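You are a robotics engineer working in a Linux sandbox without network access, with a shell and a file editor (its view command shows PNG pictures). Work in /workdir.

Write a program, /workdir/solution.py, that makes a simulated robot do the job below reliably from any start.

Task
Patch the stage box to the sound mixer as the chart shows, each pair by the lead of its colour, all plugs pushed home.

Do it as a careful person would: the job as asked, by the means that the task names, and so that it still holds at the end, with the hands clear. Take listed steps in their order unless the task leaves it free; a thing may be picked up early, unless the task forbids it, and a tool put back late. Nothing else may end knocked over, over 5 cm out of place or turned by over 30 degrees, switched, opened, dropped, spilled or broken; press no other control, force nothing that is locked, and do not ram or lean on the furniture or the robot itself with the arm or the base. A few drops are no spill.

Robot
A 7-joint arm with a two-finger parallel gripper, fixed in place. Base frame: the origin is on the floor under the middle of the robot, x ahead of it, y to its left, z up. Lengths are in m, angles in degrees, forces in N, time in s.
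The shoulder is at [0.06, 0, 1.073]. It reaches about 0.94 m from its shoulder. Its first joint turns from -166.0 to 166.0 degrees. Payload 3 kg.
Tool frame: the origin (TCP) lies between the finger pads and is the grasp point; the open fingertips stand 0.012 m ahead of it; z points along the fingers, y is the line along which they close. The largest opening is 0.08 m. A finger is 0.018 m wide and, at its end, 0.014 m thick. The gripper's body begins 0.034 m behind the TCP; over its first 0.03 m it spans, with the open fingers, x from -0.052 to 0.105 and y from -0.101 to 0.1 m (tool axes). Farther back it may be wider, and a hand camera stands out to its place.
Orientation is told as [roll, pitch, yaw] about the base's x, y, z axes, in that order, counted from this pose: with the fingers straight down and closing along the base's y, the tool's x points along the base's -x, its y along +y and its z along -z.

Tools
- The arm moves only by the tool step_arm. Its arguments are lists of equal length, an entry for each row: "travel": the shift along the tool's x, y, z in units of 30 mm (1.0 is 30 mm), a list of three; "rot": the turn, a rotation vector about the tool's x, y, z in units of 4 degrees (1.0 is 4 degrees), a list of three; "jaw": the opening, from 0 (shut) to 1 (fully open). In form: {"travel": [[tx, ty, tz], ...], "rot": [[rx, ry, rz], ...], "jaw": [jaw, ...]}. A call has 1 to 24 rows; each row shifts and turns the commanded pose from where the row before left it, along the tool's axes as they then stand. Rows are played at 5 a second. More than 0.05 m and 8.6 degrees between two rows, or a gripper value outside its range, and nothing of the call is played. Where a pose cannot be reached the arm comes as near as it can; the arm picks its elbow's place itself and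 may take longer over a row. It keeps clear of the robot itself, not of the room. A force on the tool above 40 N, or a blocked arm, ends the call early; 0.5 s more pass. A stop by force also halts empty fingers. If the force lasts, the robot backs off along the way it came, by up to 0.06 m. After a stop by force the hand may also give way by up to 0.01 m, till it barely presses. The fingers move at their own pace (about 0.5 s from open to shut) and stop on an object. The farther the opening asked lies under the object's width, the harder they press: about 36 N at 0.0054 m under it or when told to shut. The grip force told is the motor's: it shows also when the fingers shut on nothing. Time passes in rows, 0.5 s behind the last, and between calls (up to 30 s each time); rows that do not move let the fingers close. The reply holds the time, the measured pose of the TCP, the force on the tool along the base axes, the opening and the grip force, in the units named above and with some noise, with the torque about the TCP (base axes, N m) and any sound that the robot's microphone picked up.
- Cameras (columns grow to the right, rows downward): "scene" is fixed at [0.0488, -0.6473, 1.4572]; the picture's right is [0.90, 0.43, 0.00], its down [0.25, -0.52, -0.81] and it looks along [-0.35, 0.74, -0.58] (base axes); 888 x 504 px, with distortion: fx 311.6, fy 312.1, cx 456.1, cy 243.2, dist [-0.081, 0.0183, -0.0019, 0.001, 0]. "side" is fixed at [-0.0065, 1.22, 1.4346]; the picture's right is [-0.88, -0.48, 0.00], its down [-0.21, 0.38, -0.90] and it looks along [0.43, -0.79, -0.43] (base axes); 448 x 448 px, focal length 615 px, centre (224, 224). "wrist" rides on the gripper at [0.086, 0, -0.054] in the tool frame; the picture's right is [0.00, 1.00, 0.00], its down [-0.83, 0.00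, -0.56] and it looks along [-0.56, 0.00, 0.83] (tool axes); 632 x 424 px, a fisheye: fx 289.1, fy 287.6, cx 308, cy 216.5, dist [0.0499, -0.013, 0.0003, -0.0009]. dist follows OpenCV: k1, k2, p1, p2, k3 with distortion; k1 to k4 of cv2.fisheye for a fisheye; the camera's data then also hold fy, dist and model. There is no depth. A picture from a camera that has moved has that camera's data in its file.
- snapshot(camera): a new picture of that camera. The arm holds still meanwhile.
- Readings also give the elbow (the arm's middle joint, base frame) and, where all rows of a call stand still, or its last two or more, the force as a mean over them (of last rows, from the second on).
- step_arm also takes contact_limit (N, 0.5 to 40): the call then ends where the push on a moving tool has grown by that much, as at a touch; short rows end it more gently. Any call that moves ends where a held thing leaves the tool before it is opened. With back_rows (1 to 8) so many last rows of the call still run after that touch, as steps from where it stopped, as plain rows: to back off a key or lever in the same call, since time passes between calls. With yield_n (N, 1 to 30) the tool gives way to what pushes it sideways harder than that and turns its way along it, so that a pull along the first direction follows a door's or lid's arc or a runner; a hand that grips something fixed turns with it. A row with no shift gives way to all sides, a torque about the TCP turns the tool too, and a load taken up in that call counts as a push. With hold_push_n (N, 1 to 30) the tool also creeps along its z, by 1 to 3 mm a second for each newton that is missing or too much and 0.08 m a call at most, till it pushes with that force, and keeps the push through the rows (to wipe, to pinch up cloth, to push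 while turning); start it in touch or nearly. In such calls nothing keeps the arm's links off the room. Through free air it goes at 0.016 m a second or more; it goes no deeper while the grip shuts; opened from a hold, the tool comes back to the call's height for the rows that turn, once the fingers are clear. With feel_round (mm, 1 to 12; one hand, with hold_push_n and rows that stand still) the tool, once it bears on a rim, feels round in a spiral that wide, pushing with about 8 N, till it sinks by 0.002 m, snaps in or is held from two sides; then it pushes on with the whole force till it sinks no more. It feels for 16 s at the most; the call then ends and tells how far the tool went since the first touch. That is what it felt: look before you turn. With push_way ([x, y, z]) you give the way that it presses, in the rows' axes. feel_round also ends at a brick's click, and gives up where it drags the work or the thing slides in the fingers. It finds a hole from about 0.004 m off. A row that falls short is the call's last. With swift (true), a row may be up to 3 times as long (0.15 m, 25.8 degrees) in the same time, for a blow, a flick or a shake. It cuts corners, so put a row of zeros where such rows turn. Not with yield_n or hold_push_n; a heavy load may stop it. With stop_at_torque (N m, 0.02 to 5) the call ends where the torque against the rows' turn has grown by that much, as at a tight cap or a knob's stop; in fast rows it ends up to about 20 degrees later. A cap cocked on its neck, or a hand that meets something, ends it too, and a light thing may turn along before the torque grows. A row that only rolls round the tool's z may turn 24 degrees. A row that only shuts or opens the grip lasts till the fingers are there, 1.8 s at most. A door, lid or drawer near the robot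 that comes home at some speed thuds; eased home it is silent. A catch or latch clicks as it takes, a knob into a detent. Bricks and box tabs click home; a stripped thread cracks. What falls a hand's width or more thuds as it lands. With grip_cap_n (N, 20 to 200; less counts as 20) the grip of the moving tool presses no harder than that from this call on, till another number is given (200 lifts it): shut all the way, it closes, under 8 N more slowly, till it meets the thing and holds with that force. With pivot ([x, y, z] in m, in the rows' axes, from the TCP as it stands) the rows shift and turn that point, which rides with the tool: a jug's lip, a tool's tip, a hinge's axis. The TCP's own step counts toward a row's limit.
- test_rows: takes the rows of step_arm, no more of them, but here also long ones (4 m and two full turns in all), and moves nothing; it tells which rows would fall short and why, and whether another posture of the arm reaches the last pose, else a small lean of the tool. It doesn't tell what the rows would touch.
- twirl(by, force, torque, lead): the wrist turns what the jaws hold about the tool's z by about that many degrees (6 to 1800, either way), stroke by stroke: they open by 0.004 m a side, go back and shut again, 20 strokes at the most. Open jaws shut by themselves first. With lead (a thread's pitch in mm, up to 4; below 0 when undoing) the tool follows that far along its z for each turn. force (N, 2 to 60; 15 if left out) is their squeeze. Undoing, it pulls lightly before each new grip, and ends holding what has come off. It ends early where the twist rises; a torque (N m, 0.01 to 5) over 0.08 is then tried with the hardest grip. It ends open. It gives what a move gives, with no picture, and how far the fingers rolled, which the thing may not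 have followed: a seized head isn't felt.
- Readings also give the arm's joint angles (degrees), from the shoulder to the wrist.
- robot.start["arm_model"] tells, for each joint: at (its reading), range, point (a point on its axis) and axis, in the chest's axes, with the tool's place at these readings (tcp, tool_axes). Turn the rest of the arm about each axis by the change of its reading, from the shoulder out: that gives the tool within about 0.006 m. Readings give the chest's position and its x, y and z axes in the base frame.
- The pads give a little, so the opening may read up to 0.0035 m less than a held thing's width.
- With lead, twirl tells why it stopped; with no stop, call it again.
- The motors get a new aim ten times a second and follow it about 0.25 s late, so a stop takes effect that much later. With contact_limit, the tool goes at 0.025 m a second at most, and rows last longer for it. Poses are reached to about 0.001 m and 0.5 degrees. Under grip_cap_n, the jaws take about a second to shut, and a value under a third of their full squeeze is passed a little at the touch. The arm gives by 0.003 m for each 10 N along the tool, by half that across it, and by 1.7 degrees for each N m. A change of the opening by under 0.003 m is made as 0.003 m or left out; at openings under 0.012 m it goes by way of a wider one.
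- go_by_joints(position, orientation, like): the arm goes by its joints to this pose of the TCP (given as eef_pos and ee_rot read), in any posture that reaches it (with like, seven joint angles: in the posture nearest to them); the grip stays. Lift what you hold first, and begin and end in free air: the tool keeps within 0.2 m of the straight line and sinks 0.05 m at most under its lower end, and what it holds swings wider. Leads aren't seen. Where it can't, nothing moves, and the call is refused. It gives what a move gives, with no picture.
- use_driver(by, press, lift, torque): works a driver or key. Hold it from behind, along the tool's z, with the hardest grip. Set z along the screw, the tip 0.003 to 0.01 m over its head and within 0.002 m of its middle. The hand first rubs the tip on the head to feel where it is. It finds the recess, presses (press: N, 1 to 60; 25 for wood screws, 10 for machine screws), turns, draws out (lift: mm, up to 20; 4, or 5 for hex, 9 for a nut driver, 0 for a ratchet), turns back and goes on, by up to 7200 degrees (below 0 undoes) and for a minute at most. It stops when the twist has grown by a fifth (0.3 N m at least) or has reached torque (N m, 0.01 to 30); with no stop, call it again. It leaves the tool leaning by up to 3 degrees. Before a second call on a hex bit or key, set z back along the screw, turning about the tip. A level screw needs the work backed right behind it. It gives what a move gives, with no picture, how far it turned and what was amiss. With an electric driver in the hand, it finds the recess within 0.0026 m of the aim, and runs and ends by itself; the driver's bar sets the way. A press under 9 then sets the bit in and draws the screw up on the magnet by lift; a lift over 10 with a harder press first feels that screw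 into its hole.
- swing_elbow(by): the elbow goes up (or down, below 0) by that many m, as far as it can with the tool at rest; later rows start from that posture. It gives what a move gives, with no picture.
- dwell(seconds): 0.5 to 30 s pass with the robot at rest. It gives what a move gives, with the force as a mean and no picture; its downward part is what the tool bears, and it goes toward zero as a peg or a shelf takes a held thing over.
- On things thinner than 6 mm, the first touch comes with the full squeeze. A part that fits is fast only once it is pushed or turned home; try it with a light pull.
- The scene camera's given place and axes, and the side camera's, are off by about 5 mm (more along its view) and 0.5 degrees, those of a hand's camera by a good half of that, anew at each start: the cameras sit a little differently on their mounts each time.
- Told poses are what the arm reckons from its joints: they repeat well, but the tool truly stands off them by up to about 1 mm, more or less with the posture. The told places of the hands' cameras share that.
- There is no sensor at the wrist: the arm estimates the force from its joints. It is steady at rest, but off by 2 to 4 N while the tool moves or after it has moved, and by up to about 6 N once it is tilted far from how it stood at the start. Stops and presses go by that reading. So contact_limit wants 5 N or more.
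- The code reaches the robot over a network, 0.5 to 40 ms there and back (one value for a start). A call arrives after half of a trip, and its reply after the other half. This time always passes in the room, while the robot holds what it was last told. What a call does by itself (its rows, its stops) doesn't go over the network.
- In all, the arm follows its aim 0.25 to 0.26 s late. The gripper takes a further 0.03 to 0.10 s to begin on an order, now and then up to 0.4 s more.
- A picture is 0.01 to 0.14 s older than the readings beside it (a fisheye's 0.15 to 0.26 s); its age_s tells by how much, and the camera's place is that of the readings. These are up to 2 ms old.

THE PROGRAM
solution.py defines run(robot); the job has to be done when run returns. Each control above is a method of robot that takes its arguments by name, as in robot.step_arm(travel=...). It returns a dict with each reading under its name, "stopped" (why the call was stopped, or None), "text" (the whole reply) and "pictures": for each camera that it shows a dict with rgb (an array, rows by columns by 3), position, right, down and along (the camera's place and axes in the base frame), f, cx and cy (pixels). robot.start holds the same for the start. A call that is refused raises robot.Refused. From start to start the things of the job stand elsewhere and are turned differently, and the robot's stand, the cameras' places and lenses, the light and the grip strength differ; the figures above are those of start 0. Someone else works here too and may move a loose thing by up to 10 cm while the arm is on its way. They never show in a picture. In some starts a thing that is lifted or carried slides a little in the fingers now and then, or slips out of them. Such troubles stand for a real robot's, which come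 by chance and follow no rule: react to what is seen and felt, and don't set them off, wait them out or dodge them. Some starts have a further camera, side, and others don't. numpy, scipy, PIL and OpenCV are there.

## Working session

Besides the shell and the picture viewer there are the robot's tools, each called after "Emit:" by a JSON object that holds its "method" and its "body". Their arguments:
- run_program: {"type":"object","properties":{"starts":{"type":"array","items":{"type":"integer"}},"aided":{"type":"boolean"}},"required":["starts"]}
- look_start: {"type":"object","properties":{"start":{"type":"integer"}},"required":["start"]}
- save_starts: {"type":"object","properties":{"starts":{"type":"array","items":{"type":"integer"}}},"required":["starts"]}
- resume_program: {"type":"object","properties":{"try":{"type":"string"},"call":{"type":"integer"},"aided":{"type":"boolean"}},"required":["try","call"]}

Start 0 reads:
t: 0.0
eef_pos: [0.3528, 0.2637, 1.1058]
ee_rot: [0.0, 0.0, 0.0]
wrist_force: [0.0, 0.0, 0.0]
torque: [0.0, 0.0, 0.0]
opening: 0.08
grip_force: 0.1
joint angles: [45.0, -28.7, -2.6, 142.1, -1.4, 66.5, 43.2]
elbow: [0.0061, -0.0589, 1.3899]
chest position: [0.0001, 0.0001, 1.073]
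chest axes: [[1.0, -0.0004, 0.0], [0.0004, 1.0, 0.0], [0.0, 0.0, 1.0]]
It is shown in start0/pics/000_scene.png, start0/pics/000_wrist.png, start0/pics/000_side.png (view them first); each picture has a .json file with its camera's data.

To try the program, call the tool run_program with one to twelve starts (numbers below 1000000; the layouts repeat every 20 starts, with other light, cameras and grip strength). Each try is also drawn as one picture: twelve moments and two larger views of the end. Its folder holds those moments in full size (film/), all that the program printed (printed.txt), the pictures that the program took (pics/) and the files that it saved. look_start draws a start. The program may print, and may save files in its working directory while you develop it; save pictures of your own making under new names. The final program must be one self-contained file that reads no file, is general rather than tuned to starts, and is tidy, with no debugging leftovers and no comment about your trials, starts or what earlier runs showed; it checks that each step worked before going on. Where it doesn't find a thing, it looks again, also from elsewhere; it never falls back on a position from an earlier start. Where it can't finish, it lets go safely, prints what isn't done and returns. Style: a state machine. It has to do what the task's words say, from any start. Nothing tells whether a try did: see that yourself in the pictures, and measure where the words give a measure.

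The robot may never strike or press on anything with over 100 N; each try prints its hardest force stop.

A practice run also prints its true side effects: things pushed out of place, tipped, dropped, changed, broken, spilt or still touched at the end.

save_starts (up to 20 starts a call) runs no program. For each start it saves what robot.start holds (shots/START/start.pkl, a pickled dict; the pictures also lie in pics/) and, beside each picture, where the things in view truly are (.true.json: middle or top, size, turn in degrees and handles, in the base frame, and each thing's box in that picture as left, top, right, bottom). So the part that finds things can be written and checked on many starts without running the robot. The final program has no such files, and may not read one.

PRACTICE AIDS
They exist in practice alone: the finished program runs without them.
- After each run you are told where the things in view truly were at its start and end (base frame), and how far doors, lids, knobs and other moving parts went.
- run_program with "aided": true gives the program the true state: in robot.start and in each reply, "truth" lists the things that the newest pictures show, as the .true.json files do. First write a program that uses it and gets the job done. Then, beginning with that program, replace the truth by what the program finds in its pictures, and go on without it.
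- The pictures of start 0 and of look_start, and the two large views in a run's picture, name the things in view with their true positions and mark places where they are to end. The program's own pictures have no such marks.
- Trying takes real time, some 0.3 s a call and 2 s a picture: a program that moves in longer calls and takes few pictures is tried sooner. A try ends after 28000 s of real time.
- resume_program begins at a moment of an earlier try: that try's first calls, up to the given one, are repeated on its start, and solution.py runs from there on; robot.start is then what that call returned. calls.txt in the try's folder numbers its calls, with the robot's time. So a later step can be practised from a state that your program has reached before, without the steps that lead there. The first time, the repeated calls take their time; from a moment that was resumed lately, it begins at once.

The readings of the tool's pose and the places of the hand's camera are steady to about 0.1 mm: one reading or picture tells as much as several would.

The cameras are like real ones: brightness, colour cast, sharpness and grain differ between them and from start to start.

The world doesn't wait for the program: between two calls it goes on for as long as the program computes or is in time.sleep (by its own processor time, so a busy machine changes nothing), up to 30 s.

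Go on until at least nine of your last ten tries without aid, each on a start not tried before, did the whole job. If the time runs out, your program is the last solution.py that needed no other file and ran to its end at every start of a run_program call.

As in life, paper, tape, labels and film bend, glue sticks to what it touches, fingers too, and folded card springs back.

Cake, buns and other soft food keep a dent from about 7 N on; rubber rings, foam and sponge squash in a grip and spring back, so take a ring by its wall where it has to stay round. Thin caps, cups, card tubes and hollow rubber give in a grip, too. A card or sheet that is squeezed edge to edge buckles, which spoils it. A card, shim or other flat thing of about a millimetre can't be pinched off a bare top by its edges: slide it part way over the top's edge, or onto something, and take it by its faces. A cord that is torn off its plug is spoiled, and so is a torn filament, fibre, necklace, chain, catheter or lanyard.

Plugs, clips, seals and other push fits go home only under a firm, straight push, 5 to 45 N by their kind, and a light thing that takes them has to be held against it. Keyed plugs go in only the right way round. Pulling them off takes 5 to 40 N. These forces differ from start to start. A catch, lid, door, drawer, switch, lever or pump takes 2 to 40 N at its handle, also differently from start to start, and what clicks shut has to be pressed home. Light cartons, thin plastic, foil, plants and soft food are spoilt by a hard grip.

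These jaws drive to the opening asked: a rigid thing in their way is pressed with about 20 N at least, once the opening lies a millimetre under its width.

```bash
cd /workdir; ls -laR . | head -50; cat start0/pics/*.json; nproc; free -g; python3 -c "import sys,numpy,scipy,cv2,PIL; print(sys.version,numpy.__version__,scipy.__version__,cv2.__version__,PIL.__version__)"
```

```text
.:
total 16
drwxr-xr-x  4 agent agent 4096 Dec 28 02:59 .
drwxr-xr-x 22 root  root  4096 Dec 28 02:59 ..
drwxr-xr-x  2 agent agent 4096 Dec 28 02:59 pics
drwxr-xr-x  3 agent agent 4096 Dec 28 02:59 start0

./pics:
total 8
drwxr-xr-x 2 agent agent 4096 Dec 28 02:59 .
drwxr-xr-x 4 agent agent 4096 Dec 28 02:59 ..

./start0:
total 12
drwxr-xr-x 3 agent agent 4096 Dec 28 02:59 .
drwxr-xr-x 4 agent agent 4096 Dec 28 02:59 ..
drwxr-xr-x 2 agent agent 4096 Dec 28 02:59 pics

./start0/pics:
total 1344
drwxr-xr-x 2 agent agent   4096 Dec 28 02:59 .
drwxr-xr-x 3 agent agent   4096 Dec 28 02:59 ..
-rw-r--r-- 1 agent agent    275 Jan  1  1970 000_scene.json
-rw-r--r-- 1 agent agent 644867 Jan  1  1970 000_scene.png
-rw-r--r-- 1 agent agent    197 Jan  1  1970 000_side.json
-rw-r--r-- 1 agent agent 328240 Jan  1  1970 000_side.png
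-rw-r--r-- 1 agent agent    268 Jan  1  1970 000_wrist.json
-rw-r--r-- 1 agent agent 376803 Jan  1  1970 000_wrist.png
{"position": [0.0488, -0.6473, 1.4572], "right": [0.9028, 0.4301, 0.0], "down": [0.2495, -0.5237, -0.8145], "along": [-0.3503, 0.7354, -0.5801], "f": 311.6, "cx": 456.1, "cy": 243.2, "fy": 312.1, "dist": [-0.081, 0.0183, -0.0019, 0.001, 0], "model": "radial", "age_s": 0.086}{"position": [-0.0065, 1.22, 1.4346], "right": [-0.8779, -0.4788, 0.0], "down": [-0.2083, 0.3819, -0.9004], "along": [0.4311, -0.7905, -0.435], "f": 615.4, "cx": 224.0, "cy": 224.0, "age_s": 0.074}{"position": [0.2665, 0.2637, 1.1601], "right": [-0.0002, 1.0, 0.0003], "down": [0.8261, 0.0, 0.5635], "along": [0.5635, 0.0004, -0.8261], "f": 289.1, "cx": 308.0, "cy": 216.5, "fy": 287.6, "dist": [0.0499, -0.013, 0.0003, -0.0009], "model": "fisheye", "age_s": 0.233}2
               total        used        free      shared  buff/cache   available
Mem:               3           0           3           0           0           3
Swap:              0           0           0
3.13.15 (main, Aug  5 2026, 12:25:43) [GCC 15.3.0] 2.3.5 1.16.1 4.12.0 12.3.0
```

View /workdir/start0/pics/000_scene.png

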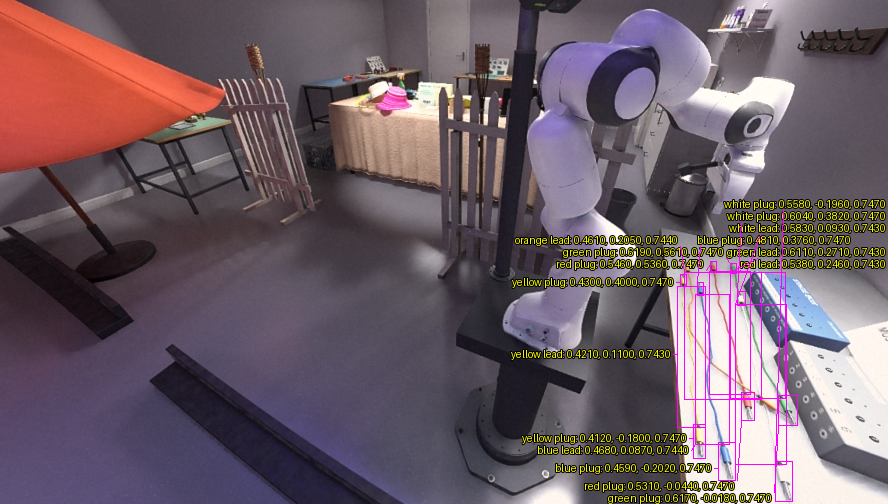

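View /workdir/start0/pics/000_wrist.png

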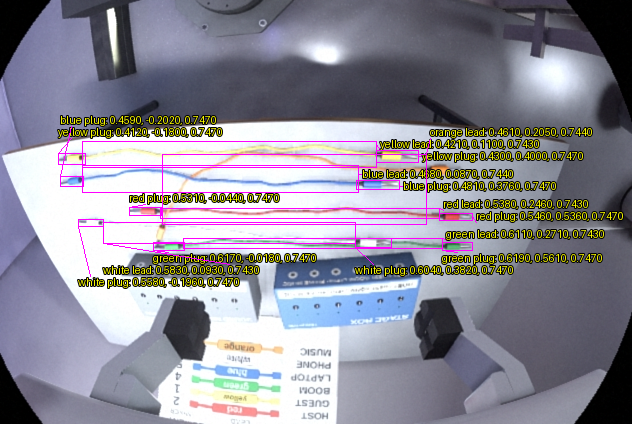

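View /workdir/start0/pics/000_side.png

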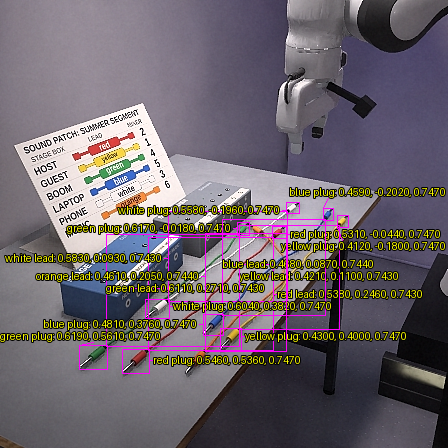

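Emit:
{"method": "save_starts", "body": {"starts": [0,1,2,3,4,5,6,7,8,9,10,11,12,13,14,15,16,17,18,19]}}

```text
shots/0: start.pkl, pics/000_scene.true.json, pics/000_wrist.true.json, pics/000_side.true.json
shots/1: start.pkl, pics/000_scene.true.json, pics/000_wrist.true.json, pics/000_side.true.json
shots/2: start.pkl, pics/000_scene.true.json, pics/000_wrist.true.json, pics/000_side.true.json
shots/3: start.pkl, pics/000_scene.true.json, pics/000_wrist.true.json, pics/000_side.true.json
shots/4: start.pkl, pics/000_scene.true.json, pics/000_wrist.true.json, pics/000_side.true.json
shots/5: start.pkl, pics/000_scene.true.json, pics/000_wrist.true.json, pics/000_side.true.json
shots/6: start.pkl, pics/000_scene.true.json, pics/000_wrist.true.json, pics/000_side.true.json
shots/7: start.pkl, pics/000_scene.true.json, pics/000_wrist.true.json, pics/000_side.true.json
shots/8: start.pkl, pics/000_scene.true.json, pics/000_wrist.true.json, pics/000_side.true.json
shots/9: start.pkl, pics/000_scene.true.json, pics/000_wrist.true.json, pics/000_side.true.json
shots/10: start.pkl, pics/000_scene.true.json, pics/000_wrist.true.json, pics/000_side.true.json
shots/11: start.pkl, pics/000_scene.true.json, pics/000_wrist.true.json, pics/000_side.true.json
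shots/12: start.pkl, pics/000_scene.true.json, pics/000_wrist.true.json, pics/000_side.true.json
shots/13: start.pkl, pics/000_scene.true.json, pics/000_wrist.true.json, pics/000_side.true.json
shots/14: start.pkl, pics/000_scene.true.json, pics/000_wrist.true.json, pics/000_side.true.json
shots/15: start.pkl, pics/000_scene.true.json, pics/000_wrist.true.json, pics/000_side.true.json
shots/16: start.pkl, pics/000_scene.true.json, pics/000_wrist.true.json, pics/000_side.true.json
shots/17: start.pkl, pics/000_scene.true.json, pics/000_wrist.true.json, pics/000_side.true.json
shots/18: start.pkl, pics/000_scene.true.json, pics/000_wrist.true.json, pics/000_side.true.json
shots/19: start.pkl, pics/000_scene.true.json, pics/000_wrist.true.json, pics/000_side.true.json
```

```bash
cd /workdir; ls -la shots/0 shots/0/pics; cat shots/0/pics/000_wrist.true.json; echo; python3 -c "
import pickle
s=pickle.load(open('shots/0/start.pkl','rb'))
for k,v in s.items():
    if k=='pictures':
        for c,p in v.items():
            print(c,{a:(b if a!='rgb' else b.shape) for a,b in p.items()})
    else: print(k,v)
"
```

```text
shots/0:
total 2700
drwxr-xr-x  3 agent agent    4096 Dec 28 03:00 .
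drwxr-xr-x 22 agent agent    4096 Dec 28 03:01 ..
drwxr-xr-x  2 agent agent    4096 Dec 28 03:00 pics
-rw-r--r--  1 agent agent 2751913 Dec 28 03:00 start.pkl

shots/0/pics:
total 1340
drwxr-xr-x 2 agent agent   4096 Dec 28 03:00 .
drwxr-xr-x 3 agent agent   4096 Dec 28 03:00 ..
-rw-r--r-- 1 agent agent    275 Jan  1  1970 000_scene.json
-rw-r--r-- 1 agent agent 641673 Jan  1  1970 000_scene.png
-rw-r--r-- 1 agent agent   2980 Jan  1  1970 000_scene.true.json
-rw-r--r-- 1 agent agent    197 Jan  1  1970 000_side.json
-rw-r--r-- 1 agent agent 326617 Jan  1  1970 000_side.png
-rw-r--r-- 1 agent agent   2979 Jan  1  1970 000_side.true.json
-rw-r--r-- 1 agent agent    268 Jan  1  1970 000_wrist.json
-rw-r--r-- 1 agent agent 368101 Jan  1  1970 000_wrist.png
-rw-r--r-- 1 agent agent   2973 Jan  1  1970 000_wrist.true.json
{"time_s": 0.0, "things": [{"name": "red lead", "centre": [0.538, 0.246, 0.743], "corners": [[0.532, -0.012, 0.747], [0.532, -0.012, 0.747], [0.545, 0.503, 0.747], [0.545, 0.503, 0.747]], "top_z": 0.747, "box": [160, 208, 439, 218]}, {"name": "red plug", "centre": [0.546, 0.536, 0.747], "size": [0.014, 0.014, 0.07], "yaw": 178.0, "tilt": 90, "foot_top_z": [0.739, 0.755], "box": [439, 213, 472, 220]}, {"name": "red plug", "centre": [0.531, -0.044, 0.747], "size": [0.014, 0.014, 0.07], "yaw": -2.0, "tilt": 90, "foot_top_z": [0.739, 0.755], "box": [129, 207, 161, 215]}, {"name": "yellow lead", "centre": [0.421, 0.11, 0.743], "corners": [[0.413, -0.147, 0.747], [0.429, 0.367, 0.747], [0.429, 0.367, 0.747], [0.413, -0.147, 0.747]], "top_z": 0.747, "box": [82, 141, 376, 167]}, {"name": "yellow plug", "centre": [0.43, 0.4, 0.747], "size": [0.014, 0.014, 0.07], "yaw": 176.0, "tilt": 90, "foot_top_z": [0.74, 0.754], "box": [376, 150, 418, 162]}, {"name": "yellow plug",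 "centre": [0.412, -0.18, 0.747], "size": [0.014, 0.014, 0.07], "yaw": 2.0, "tilt": 90, "foot_top_z": [0.74, 0.754], "box": [58, 153, 85, 164]}, {"name": "green lead", "centre": [0.611, 0.271, 0.743], "corners": [[0.614, 0.015, 0.747], [0.614, 0.015, 0.747], [0.618, 0.528, 0.747], [0.618, 0.528, 0.747]], "top_z": 0.747, "box": [183, 238, 442, 248]}, {"name": "green plug", "centre": [0.619, 0.561, 0.747], "size": [0.014, 0.014, 0.07], "yaw": 177.0, "tilt": 90, "foot_top_z": [0.74, 0.754], "box": [442, 242, 472, 250]}, {"name": "green plug", "centre": [0.617, -0.018, 0.747], "size": [0.014, 0.014, 0.07], "yaw": 5.0, "tilt": 90, "foot_top_z": [0.739, 0.755], "box": [153, 242, 184, 250]}, {"name": "blue lead", "centre": [0.468, 0.087, 0.744], "corners": [[0.457, -0.169, 0.747], [0.48, 0.343, 0.747], [0.48, 0.343, 0.747], [0.457, -0.169, 0.747]], "top_z": 0.747, "box": [82, 165, 358, 192]}, {"name": "blue plug", "centre": [0.481, 0.376, 0.747], "size": [0.014, 0.014, 0.07], "yaw": 0.0, "tilt": 90, "foot_top_z": [0.739, 0.755], "box": [356, 180, 399, 189]}, {"name": "blue plug", "centre": [0.459, -0.202, 0.747], "size": [0.014, 0.014, 0.07], "yaw": -177.0, "tilt": 90, "foot_top_z": [0.739, 0.755], "box": [60, 176, 83, 186]}, {"name": "white lead", "centre": [0.583, 0.093, 0.743], "corners": [[0.56, -0.163, 0.747], [0.602, 0.349, 0.747], [0.602, 0.349, 0.747], [0.56, -0.163, 0.747]], "top_z": 0.747, "box": [103, 222, 355, 243]}, {"name": "white plug", "centre": [0.604, 0.382, 0.747], "size": [0.014, 0.014, 0.07], "yaw": -3.0, "tilt": 90, "foot_top_z": [0.739, 0.755], "box": [355, 238, 391, 247]}, {"name": "white plug", "centre": [0.558, -0.196, 0.747], "size": [0.014, 0.014, 0.07], "yaw": 175.0, "tilt": 90, "foot_top_z": [0.739, 0.755], "box": [78, 219, 103, 226]}, {"name": "orange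 lead", "centre": [0.461, 0.205, 0.744], "corners": [[0.544, -0.001, 0.751], [0.558, -0.009, 0.752], [0.453, 0.454, 0.747], [0.453, 0.454, 0.747]], "top_z": 0.752, "box": [162, 154, 426, 224]}]}
stopped None
text t: 0.0
eef_pos: [0.3528, 0.2637, 1.1058]
ee_rot: [0.0, 0.0, 0.0]
wrist_force: [0.0, 0.0, 0.0]
torque: [0.0, 0.0, 0.0]
opening: 0.08
grip_force: 0.1
joint angles: [45.0, -28.7, -2.6, 142.1, -1.4, 66.5, 43.2]
elbow: [0.0061, -0.0589, 1.3899]
chest position: [0.0001, 0.0001, 1.073]
chest axes: [[1.0, -0.0004, 0.0], [0.0004, 1.0, 0.0], [0.0, 0.0, 1.0]]
t 0.0
eef_pos [0.3528, 0.2637, 1.1058]
ee_rot [0.0, 0.0, 0.0]
wrist_force [0.0, 0.0, 0.0]
torque [0.0, 0.0, 0.0]
opening 0.08
grip_force 0.1
joint angles [45.0, -28.7, -2.6, 142.1, -1.4, 66.5, 43.2]
elbow [0.0061, -0.0589, 1.3899]
chest position [0.0001, 0.0001, 1.073]
chest axes [[1.0, -0.0004, 0.0], [0.0004, 1.0, 0.0], [0.0, 0.0, 1.0]]
scene {'position': array([ 0.0488, -0.6473,  1.4572]), 'right': array([0.9028, 0.4301, 0.    ]), 'down': array([ 0.2495, -0.5237, -0.8145]), 'along': array([-0.3503,  0.7354, -0.5801]), 'f': 311.6, 'cx': 456.1, 'cy': 243.2, 'fy': 312.1, 'dist': array([-0.081 ,  0.0183, -0.0019,  0.001 ,  0.    ]), 'model': 'radial', 'age_s': 0.086, 'rgb': (504, 888, 3)}
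wrist {'position': array([0.2665, 0.2637, 1.1601]), 'right': array([-2.e-04,  1.e+00,  3.e-04]), 'down': array([0.8261, 0.    , 0.5635]), 'along': array([ 5.635e-01,  4.000e-04, -8.261e-01]), 'f': 289.1, 'cx': 308.0, 'cy': 216.5, 'fy': 287.6, 'dist': array([ 0.0499, -0.013 ,  0.0003, -0.0009]), 'model': 'fisheye', 'age_s': 0.233, 'rgb': (424, 632, 3)}
side {'position': array([-0.0065,  1.22  ,  1.4346]), 'right': array([-0.8779, -0.4788,  0.    ]), 'down': array([-0.2083,  0.3819, -0.9004]), 'along': array([ 0.4311, -0.7905, -0.435 ]), 'f': 615.4, 'cx': 224.0, 'cy': 224.0, 'age_s': 0.074, 'rgb': (448, 448, 3)}
arm_model {'at': [44.97, -28.69, -2.6, 142.09, -1.36, 66.53, 43.24], 'range': [[-164.0, 164.0], [-99.0, 99.0], [-164.0, 164.0], [6.0, 174.0], [-164.0, 164.0], [-33.0, 179.0], [-209.0, 119.0]], 'point': [[0.06, 0.0, 0.0], [0.06, 0.0, 0.0], [-0.0473, -0.1072, 0.2772], [0.0065, -0.0588, 0.3168], [0.2884, 0.2036, 0.2398], [0.2884, 0.2036, 0.2398], [0.3526, 0.2639, 0.1329]], 'axis': [[0.0, 0.0, 1.0], [-0.7067, 0.7075, 0.0], [-0.3397, -0.3393, 0.8772], [-0.6778, 0.7349, 0.0218], [0.6686, 0.6285, -0.3974], [-0.6849, 0.7286, -0.0001], [0.0007, 0.0006, -1.0]], 'slides': [False, False, False, False, False, False, False], 'tcp': [0.3527, 0.264, 0.0329], 'tool_axes': [[-1.0, 0.0002, -0.0007], [0.0002, 1.0, 0.0006], [0.0007, 0.0006, -1.0]]}
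```

```bash
cd /workdir; mkdir -p view; cat > common_dev.py <<'E'
import pickle, numpy as np, cv2, json
def load(i): return pickle.load(open(f'shots/{i}/start.pkl','rb'))
def sv(name,rgb): cv2.imwrite(f'/workdir/view/{name}.png', np.ascontiguousarray(rgb[...,::-1]))
def sheet(ims,cols):
    h=max(i.shape[0] for i in ims); w=max(i.shape[1] for i in ims)
    rows=(len(ims)+cols-1)//cols
    o=np.zeros((rows*h,cols*w,3),np.uint8)
    for k,i in enumerate(ims):
        if i.ndim==2: i=np.dstack([i]*3)
        o[k//cols*h:k//cols*h+i.shape[0],k%cols*w:k%cols*w+i.shape[1]]=i
    return o
E
python3 -c "
from common_dev import *
S=[load(i) for i in range(20)]
for i,s in enumerate(S): print(i,s['eef_pos'],s['ee_rot'],s['chest position'],list(s['pictures']),s['joint angles'], s['arm_model']['point'][0])
for k in range(0,20,6):
    sv(f'w{k}',sheet([s['pictures']['wrist']['rgb'][::-1,::-1] for s in S[k:k+6]],3))
sv('side',sheet([s['pictures']['side']['rgb'] for s in S[:12]],4))
sv('w0big',cv2.resize(S[0]['pictures']['wrist']['rgb'][::-1,::-1],None,fx=2.5,fy=2.5,interpolation=cv2.INTER_CUBIC))
sv('s0big',cv2.resize(S[0]['pictures']['side']['rgb'],None,fx=2.5,fy=2.5,interpolation=cv2.INTER_CUBIC))
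"
```

```text
0 [0.3528, 0.2637, 1.1058] [0.0, 0.0, 0.0] [0.0001, 0.0001, 1.073] ['scene', 'wrist', 'side'] [45.0, -28.7, -2.6, 142.1, -1.4, 66.5, 43.2] [0.06, 0.0, 0.0]
1 [0.2852, 0.4593, 1.0608] [-0.1, 0.0, -0.1] [0.0002, -0.0, 1.0729] ['scene', 'wrist', 'side'] [62.2, -5.4, 1.7, 126.5, 0.2, 59.0, 63.8] [0.06, 0.0, 0.0]
2 [0.371, 0.133, 1.0294] [0.0, 0.0, 0.0] [0.0, 0.0, 1.0729] ['scene', 'wrist', 'side'] [22.5, -35.5, 0.6, 158.8, 0.4, 56.7, 22.8] [0.06, 0.0, 0.0]
3 [0.2749, 0.4239, 1.0655] [0.1, 0.0, 0.0] [0.0001, 0.0001, 1.0731] ['scene', 'wrist', 'side'] [62.7, -12.0, 0.4, 132.9, 0.1, 59.0, 63.1] [0.06, 0.0, 0.0]
4 [0.2269, 0.5086, 1.089] [0.0, 0.0, 0.0] [-0.0002, -0.0, 1.0731] ['scene', 'wrist', 'side'] [70.8, -2.8, 1.0, 119.2, 0.1, 63.6, 71.8] [0.06, 0.0, 0.0]
5 [0.5168, 0.0747, 1.0957] [0.0, 0.0, 0.1] [-0.0, -0.0, 1.0729] ['scene', 'wrist', 'side'] [9.2, -15.6, 0.1, 132.0, 0.1, 63.7, 9.2] [0.06, 0.0, 0.0]
6 [0.4105, 0.1258, 1.0251] [0.1, -0.1, -0.1] [0.0001, -0.0, 1.073] ['scene', 'wrist', 'side'] [19.2, -27.9, 0.6, 153.9, 0.4, 53.9, 19.5] [0.06, 0.0, 0.0]
7 [-0.0345, 0.4548, 1.0333] [-0.1, 0.0, 0.0] [-0.0, 0.0, 1.073] ['scene', 'wrist', 'side'] [47.8, -18.9, 51.9, 137.0, 17.8, 56.3, 88.0] [0.06, 0.0, 0.0]
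8 [-0.0444, 0.4067, 1.084] [0.0, -0.1, 0.0] [-0.0, -0.0001, 1.0727] ['scene', 'wrist', 'side'] [72.2, -26.3, 29.5, 140.1, 14.0, 63.9, 92.8] [0.06, 0.0, 0.0]
9 [0.4118, 0.2677, 1.0885] [0.0, 0.0, 0.0] [0.0002, 0.0, 1.073] ['scene', 'wrist', 'side'] [37.1, -19.0, 0.1, 136.3, 0.0, 62.7, 37.3] [0.06, 0.0, 0.0]
10 [0.3671, 0.4227, 1.0095] [-0.1, 0.0, 0.0] [0.0002, 0.0001, 1.073] ['scene', 'wrist', 'side'] [53.6, -0.1, 0.4, 128.3, 0.0, 51.9, 54.0] [0.06, 0.0, 0.0]
11 [0.476, 0.2388, 1.0972] [-0.1, -0.1, -0.1] [0.0, 0.0001, 1.0731] ['scene', 'wrist', 'side'] [29.3, -12.8, 0.6, 128.9, 0.0, 63.8, 29.9] [0.06, 0.0, 0.0]
12 [0.5055, 0.2288, 1.0595] [0.0, 0.0, -0.1] [0.0, -0.0001, 1.073] ['scene', 'wrist', 'side'] [27.1, -7.2, 0.2, 128.7, 0.0, 58.5, 27.2] [0.06, 0.0, 0.0]
13 [0.1917, 0.3275, 1.111] [0.0, -0.1, 0.0] [-0.0002, -0.0002, 1.0732] ['scene', 'wrist', 'side'] [67.6, -36.9, 0.5, 147.4, 0.3, 69.4, 67.8] [0.06, 0.0, 0.0]
14 [0.429, 0.2266, 1.0222] [0.0, 0.0, 0.0] [-0.0, -0.0001, 1.073] ['scene', 'wrist', 'side'] [31.6, -16.2, 0.0, 144.0, 0.0, 52.1, 31.5] [0.06, 0.0, 0.0]
15 [0.0347, 0.433, 1.0582] [0.0, 0.0, 0.4] [0.0001, -0.0001, 1.0734] ['scene', 'wrist', 'side'] [58.9, -22.3, 32.6, 140.4, 13.8, 59.4, 82.0] [0.06, 0.0, 0.0]
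16 [-0.085, 0.4755, 1.0601] [0.0, 0.0, 0.0] [-0.0002, -0.0001, 1.0728] ['scene', 'wrist', 'side'] [55.2, -12.3, 49.8, 129.1, 10.9, 59.4, 98.7] [0.06, 0.0, 0.0]
17 [0.4474, 0.152, 1.0134] [0.0, 0.1, 0.1] [0.0001, 0.0001, 1.0732] ['scene', 'wrist', 'side'] [20.7, -18.4, 0.7, 147.5, 0.3, 51.0, 21.1] [0.06, 0.0, 0.0]
18 [0.4208, 0.1346, 1.0741] [0.0, 0.0, 0.0] [-0.0001, -0.0001, 1.0731] ['scene', 'wrist', 'side'] [19.1, -28.9, 1.3, 147.0, 0.7, 61.9, 19.9] [0.06, 0.0, 0.0]
19 [-0.0068, 0.5579, 1.0161] [0.0, 0.0, -0.1] [-0.0001, 0.0001, 1.073] ['scene', 'wrist', 'side'] [100.6, 5.7, -3.8, 119.9, 0.5, 54.4, 96.6] [0.06, 0.0, 0.0]
```

View /workdir/view/w0big.png

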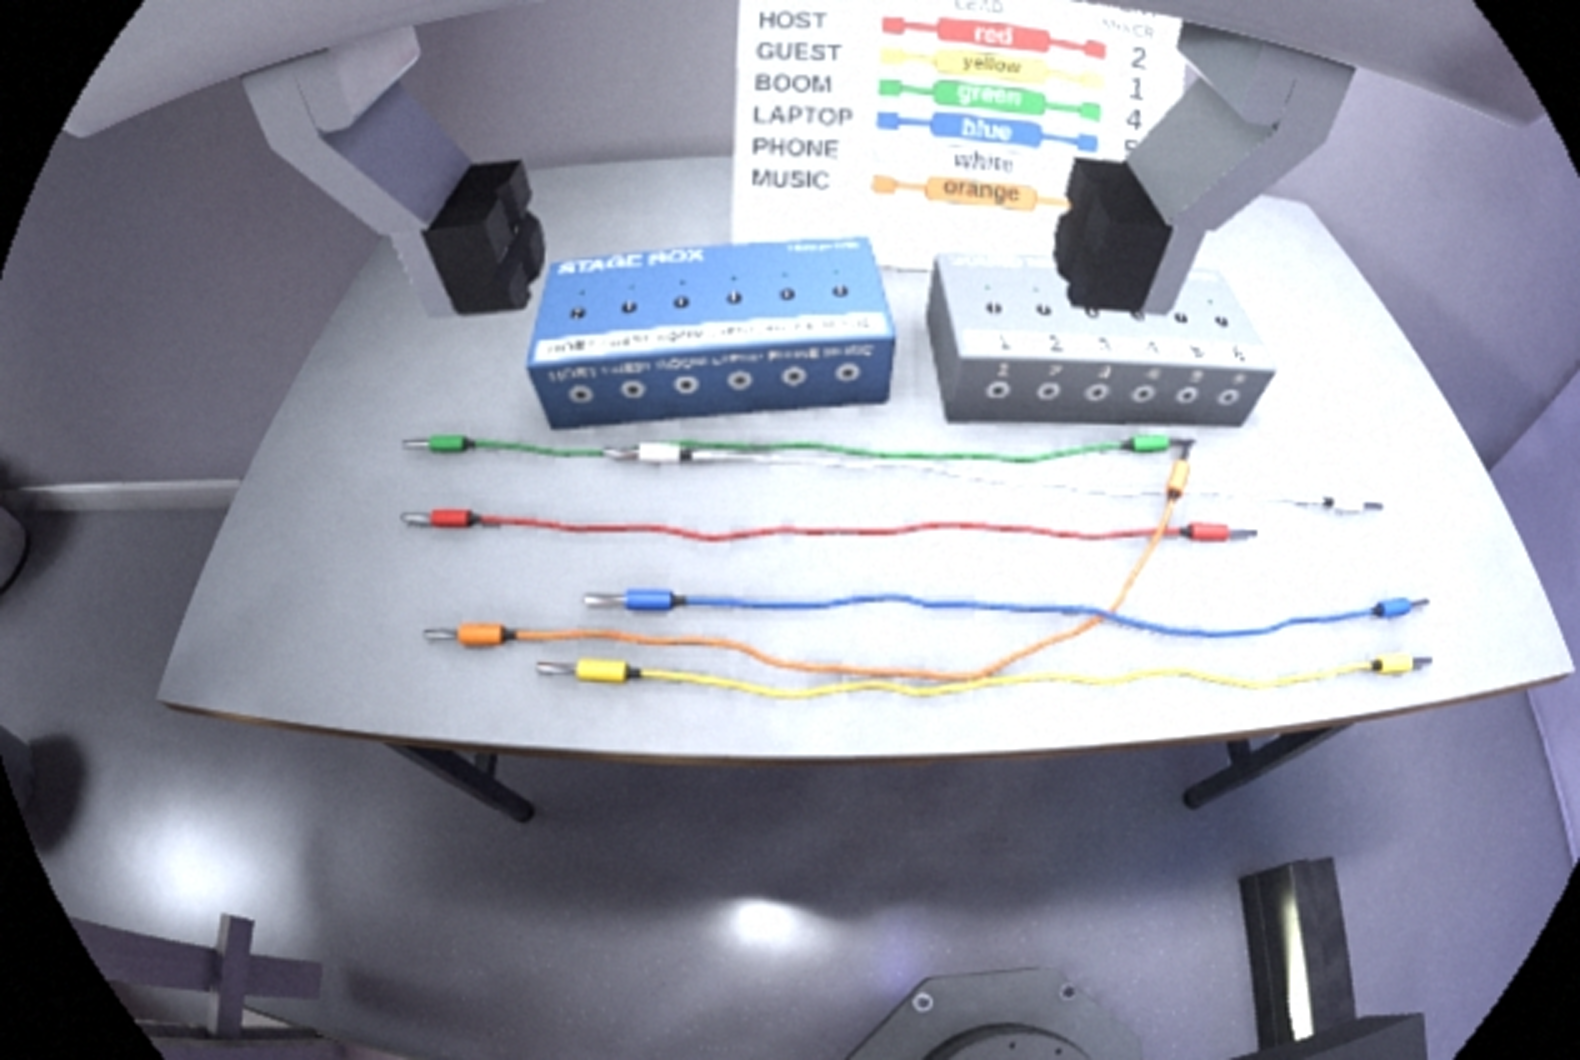

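View /workdir/view/side.png

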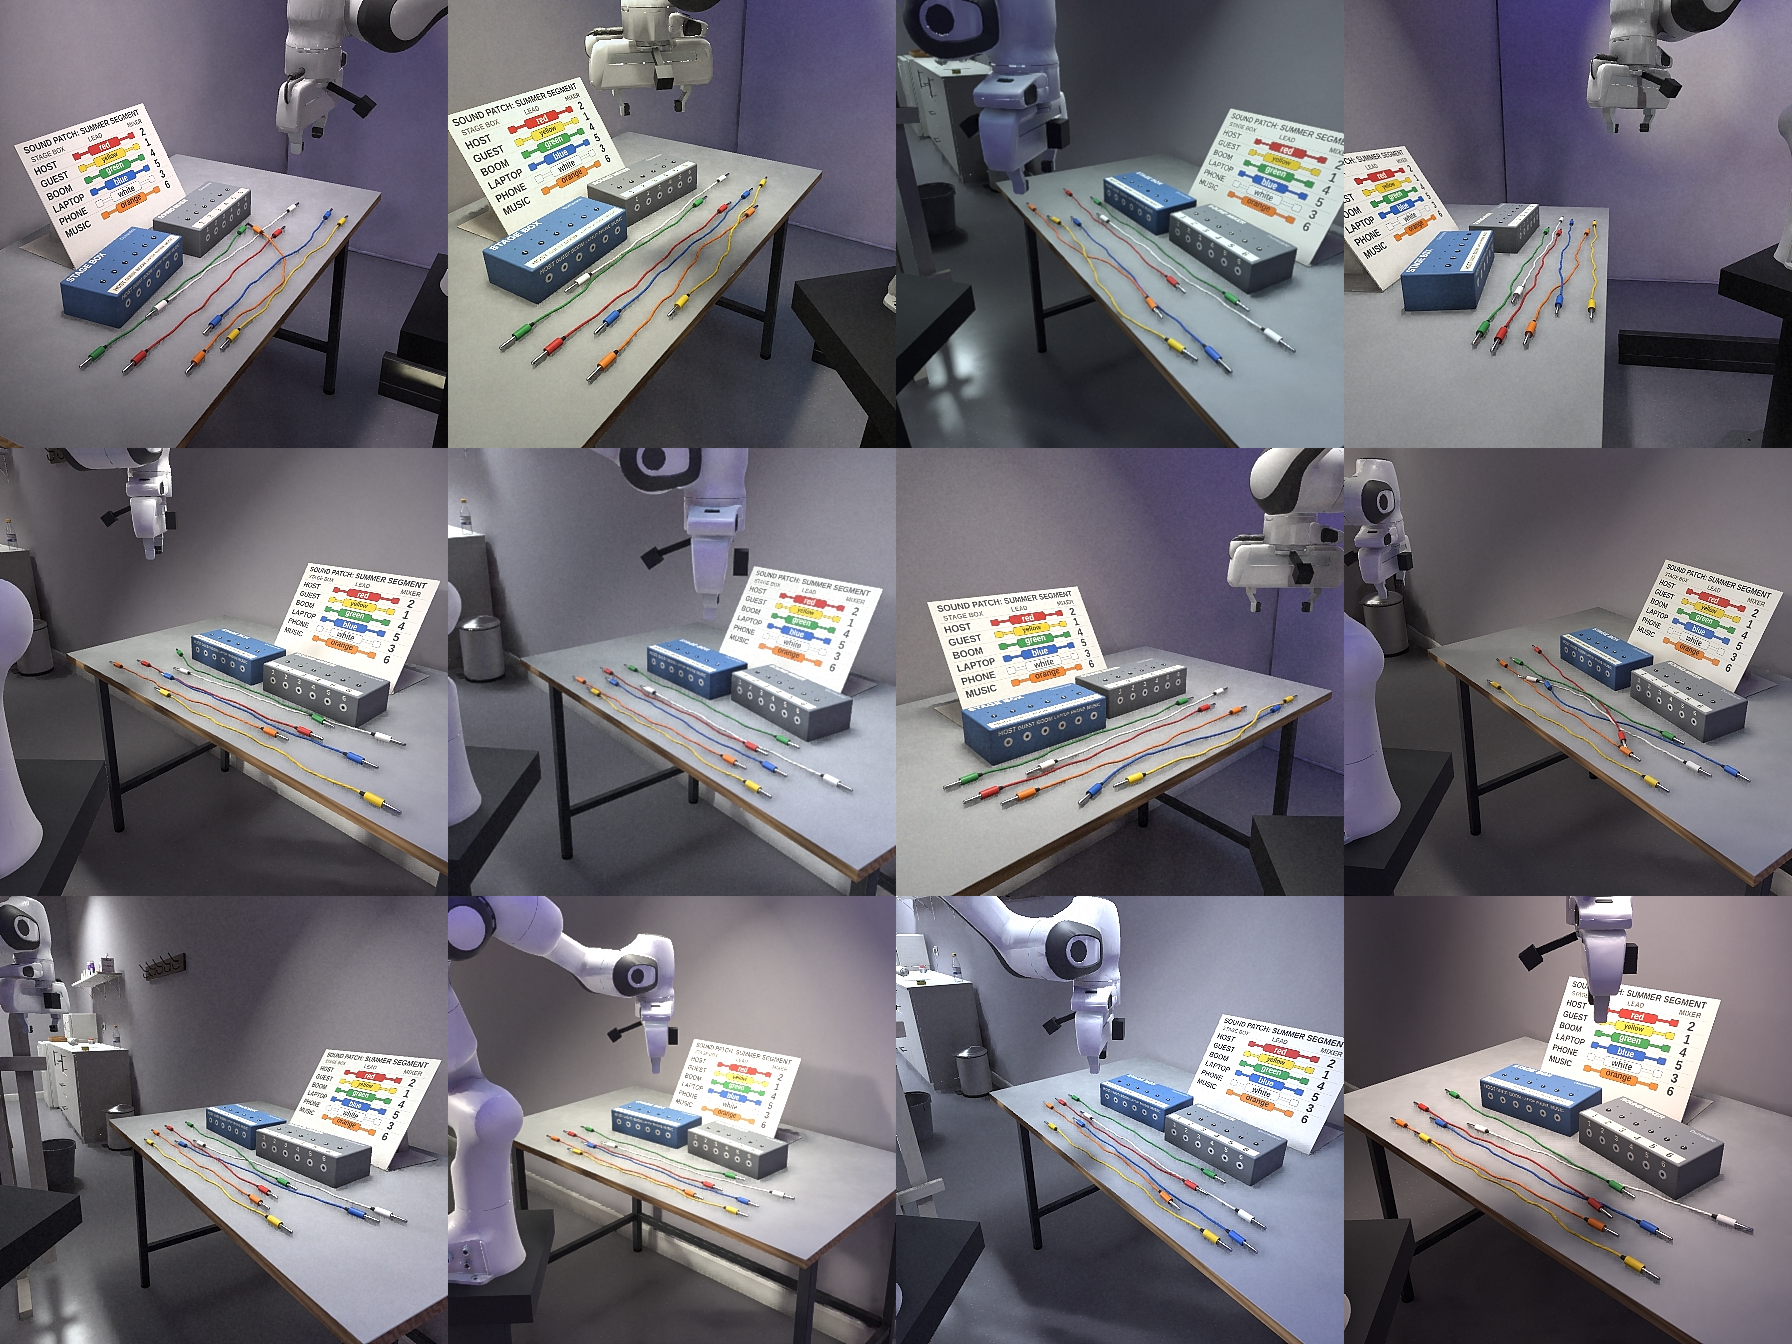

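```bash
cd /workdir; python3 -c "
from common_dev import *
S=[load(i) for i in range(20)]
sv('side',sheet([s['pictures']['side']['rgb'] for s in S[12:]],4))
sv('scene',sheet([s['pictures']['scene']['rgb'] for s in S[:6]],2))
for i in range(20):
    d={}
    for c in ['scene','wrist','side']:
        for t in json.load(open(f'shots/{i}/pics/000_{c}.true.json'))['things']:
            d[(t['name'],tuple(t['centre']))]=t
    print(i,[ (k[0].split()[0][:3],k[1]) for k in d if 'lead' not in k[0]])
"
```

```text
0 [('red', (0.546, 0.536, 0.747)), ('red', (0.531, -0.044, 0.747)), ('yel', (0.43, 0.4, 0.747)), ('yel', (0.412, -0.18, 0.747)), ('gre', (0.619, 0.561, 0.747)), ('gre', (0.617, -0.018, 0.747)), ('blu', (0.481, 0.376, 0.747)), ('blu', (0.459, -0.202, 0.747)), ('whi', (0.604, 0.382, 0.747)), ('whi', (0.558, -0.196, 0.747))]
1 [('red', (0.08, 0.673, 0.747)), ('red', (0.477, 0.251, 0.747)), ('yel', (0.139, 0.45, 0.747)), ('yel', (0.596, 0.098, 0.747)), ('gre', (0.125, 0.723, 0.747)), ('gre', (0.522, 0.3, 0.747)), ('blu', (0.125, 0.576, 0.747)), ('blu', (0.537, 0.168, 0.747)), ('whi', (0.248, 0.617, 0.747)), ('whi', (0.648, 0.197, 0.747))]
2 [('red', (0.174, 0.74, 0.747)), ('red', (0.571, 0.318, 0.747)), ('yel', (0.211, 0.542, 0.747)), ('yel', (0.607, 0.13, 0.747)), ('gre', (0.28, 0.697, 0.747)), ('gre', (0.692, 0.289, 0.747)), ('blu', (0.271, 0.549, 0.747)), ('blu', (0.666, 0.124, 0.747)), ('whi', (0.336, 0.587, 0.747)), ('whi', (0.763, 0.195, 0.747))]
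3 [('red', (0.224, 0.761, 0.747)), ('red', (0.621, 0.339, 0.747)), ('yel', (0.204, 0.583, 0.747)), ('yel', (0.628, 0.188, 0.747)), ('gre', (0.258, 0.775, 0.747)), ('gre', (0.661, 0.358, 0.747)), ('blu', (0.255, 0.62, 0.747)), ('blu', (0.689, 0.236, 0.747)), ('whi', (0.339, 0.659, 0.747)), ('whi', (0.74, 0.24, 0.747))]
4 [('red', (0.137, 0.712, 0.747)), ('red', (0.557, 0.312, 0.747)), ('yel', (0.225, 0.509, 0.747)), ('yel', (0.635, 0.099, 0.747)), ('gre', (0.23, 0.808, 0.747)), ('gre', (0.594, 0.365, 0.747)), ('blu', (0.218, 0.618, 0.747)), ('blu', (0.636, 0.216, 0.747)), ('whi', (0.257, 0.652, 0.747)), ('whi', (0.711, 0.292, 0.747))]
5 [('red', (0.192, 0.687, 0.747)), ('red', (0.602, 0.277, 0.747)), ('yel', (0.195, 0.531, 0.747)), ('yel', (0.605, 0.12, 0.747)), ('gre', (0.253, 0.721, 0.747)), ('gre', (0.668, 0.315, 0.747)), ('blu', (0.226, 0.607, 0.747)), ('blu', (0.635, 0.197, 0.747)), ('whi', (0.33, 0.564, 0.747)), ('whi', (0.748, 0.162, 0.747))]
6 [('red', (0.201, 0.642, 0.747)), ('red', (0.6, 0.221, 0.747)), ('yel', (0.252, 0.404, 0.747)), ('yel', (0.663, 0.001, 0.747)), ('gre', (0.244, 0.69, 0.747)), ('gre', (0.643, 0.27, 0.747)), ('blu', (0.21, 0.468, 0.747)), ('blu', (0.601, 0.052, 0.747)), ('whi', (0.295, 0.564, 0.747)), ('whi', (0.718, 0.167, 0.747))]
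7 [('red', (0.243, 0.804, 0.747)), ('red', (0.528, 0.304, 0.747)), ('yel', (0.174, 0.545, 0.747)), ('yel', (0.597, 0.148, 0.747)), ('gre', (0.2, 0.708, 0.747)), ('gre', (0.636, 0.326, 0.747)), ('blu', (0.314, 0.56, 0.749)), ('blu', (0.757, 0.202, 0.747)), ('whi', (0.26, 0.589, 0.748)), ('whi', (0.682, 0.209, 0.747))]
8 [('red', (0.144, 0.738, 0.747)), ('red', (0.547, 0.321, 0.747)), ('yel', (0.149, 0.575, 0.747)), ('yel', (0.587, 0.194, 0.747)), ('gre', (0.195, 0.8, 0.747)), ('gre', (0.582, 0.373, 0.747)), ('blu', (0.248, 0.584, 0.747)), ('blu', (0.733, 0.267, 0.747)), ('whi', (0.3, 0.602, 0.747)), ('whi', (0.781, 0.281, 0.747))]
9 [('red', (0.153, 0.728, 0.747)), ('red', (0.559, 0.314, 0.747)), ('yel', (0.183, 0.575, 0.747)), ('yel', (0.599, 0.17, 0.747)), ('gre', (0.205, 0.77, 0.747)), ('gre', (0.625, 0.371, 0.747)), ('blu', (0.221, 0.626, 0.747)), ('blu', (0.634, 0.219, 0.747)), ('whi', (0.282, 0.623, 0.747)), ('whi', (0.729, 0.253, 0.747))]
10 [('red', (0.174, 0.785, 0.747)), ('red', (0.581, 0.37, 0.747)), ('yel', (0.19, 0.616, 0.747)), ('yel', (0.61, 0.216, 0.747)), ('gre', (0.208, 0.824, 0.747)), ('gre', (0.624, 0.419, 0.747)), ('blu', (0.264, 0.647, 0.747)), ('blu', (0.655, 0.218, 0.747)), ('whi', (0.276, 0.695, 0.747)), ('whi', (0.682, 0.281, 0.747))]
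11 [('red', (0.09, 0.644, 0.747)), ('red', (0.485, 0.222, 0.747)), ('yel', (0.126, 0.491, 0.747)), ('yel', (0.531, 0.076, 0.747)), ('gre', (0.154, 0.717, 0.747)), ('gre', (0.53, 0.275, 0.747)), ('blu', (0.148, 0.558, 0.747)), ('blu', (0.568, 0.159, 0.747)), ('whi', (0.242, 0.525, 0.747)), ('whi', (0.701, 0.17, 0.747))]
12 [('red', (0.501, 0.508, 0.747)), ('red', (0.513, -0.072, 0.747)), ('yel', (0.436, 0.409, 0.747)), ('yel', (0.421, -0.171, 0.747)), ('gre', (0.623, 0.548, 0.747)), ('gre', (0.579, -0.031, 0.747)), ('blu', (0.489, 0.42, 0.747)), ('blu', (0.489, -0.16, 0.747)), ('whi', (0.558, 0.348, 0.747)), ('whi', (0.572, -0.232, 0.747))]
13 [('red', (0.074, 0.773, 0.747)), ('red', (0.502, 0.381, 0.747)), ('yel', (0.203, 0.54, 0.747)), ('yel', (0.661, 0.2, 0.747)), ('gre', (0.146, 0.805, 0.747)), ('gre', (0.481, 0.342, 0.747)), ('blu', (0.2, 0.634, 0.747)), ('blu', (0.585, 0.201, 0.747)), ('whi', (0.263, 0.658, 0.747)), ('whi', (0.704, 0.281, 0.747))]
14 [('red', (0.112, 0.63, 0.747)), ('red', (0.573, 0.303, 0.747)), ('yel', (0.062, 0.533, 0.747)), ('yel', (0.47, 0.121, 0.747)), ('gre', (0.169, 0.668, 0.747)), ('gre', (0.586, 0.266, 0.747)), ('blu', (0.197, 0.52, 0.747)), ('blu', (0.615, 0.118, 0.747)), ('whi', (0.207, 0.549, 0.747)), ('whi', (0.638, 0.161, 0.747))]
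15 [('red', (0.211, 0.811, 0.747)), ('red', (0.588, 0.376, 0.747)), ('yel', (0.215, 0.526, 0.747)), ('yel', (0.615, 0.106, 0.747)), ('gre', (0.165, 0.78, 0.747)), ('gre', (0.61, 0.411, 0.747)), ('blu', (0.198, 0.625, 0.747)), ('blu', (0.594, 0.206, 0.747)), ('whi', (0.321, 0.61, 0.747)), ('whi', (0.693, 0.167, 0.747))]
16 [('red', (0.078, 0.67, 0.747)), ('red', (0.481, 0.254, 0.747)), ('yel', (0.074, 0.51, 0.747)), ('yel', (0.497, 0.115, 0.747)), ('gre', (0.114, 0.713, 0.747)), ('gre', (0.526, 0.304, 0.747)), ('blu', (0.126, 0.581, 0.747)), ('blu', (0.541, 0.176, 0.747)), ('whi', (0.227, 0.559, 0.747)), ('whi', (0.628, 0.14, 0.747))]
17 [('red', (0.198, 0.735, 0.747)), ('red', (0.612, 0.329, 0.747)), ('yel', (0.196, 0.62, 0.747)), ('yel', (0.604, 0.208, 0.747)), ('gre', (0.274, 0.829, 0.747)), ('gre', (0.616, 0.368, 0.747)), ('blu', (0.278, 0.61, 0.747)), ('blu', (0.681, 0.192, 0.747)), ('whi', (0.328, 0.668, 0.747)), ('whi', (0.778, 0.302, 0.747))]
18 [('red', (0.232, 0.75, 0.747)), ('red', (0.552, 0.273, 0.747)), ('yel', (0.215, 0.585, 0.747)), ('yel', (0.628, 0.178, 0.747)), ('gre', (0.3, 0.741, 0.747)), ('gre', (0.71, 0.332, 0.747)), ('blu', (0.332, 0.575, 0.747)), ('blu', (0.772, 0.198, 0.747)), ('whi', (0.294, 0.698, 0.747)), ('whi', (0.658, 0.249, 0.747))]
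19 [('red', (0.159, 0.744, 0.747)), ('red', (0.557, 0.322, 0.747)), ('yel', (0.122, 0.615, 0.747)), ('yel', (0.53, 0.203, 0.747)), ('gre', (0.196, 0.793, 0.747)), ('gre', (0.585, 0.363, 0.747)), ('blu', (0.198, 0.623, 0.747)), ('blu', (0.611, 0.215, 0.747)), ('whi', (0.286, 0.703, 0.747)), ('whi', (0.698, 0.295, 0.747))]
```

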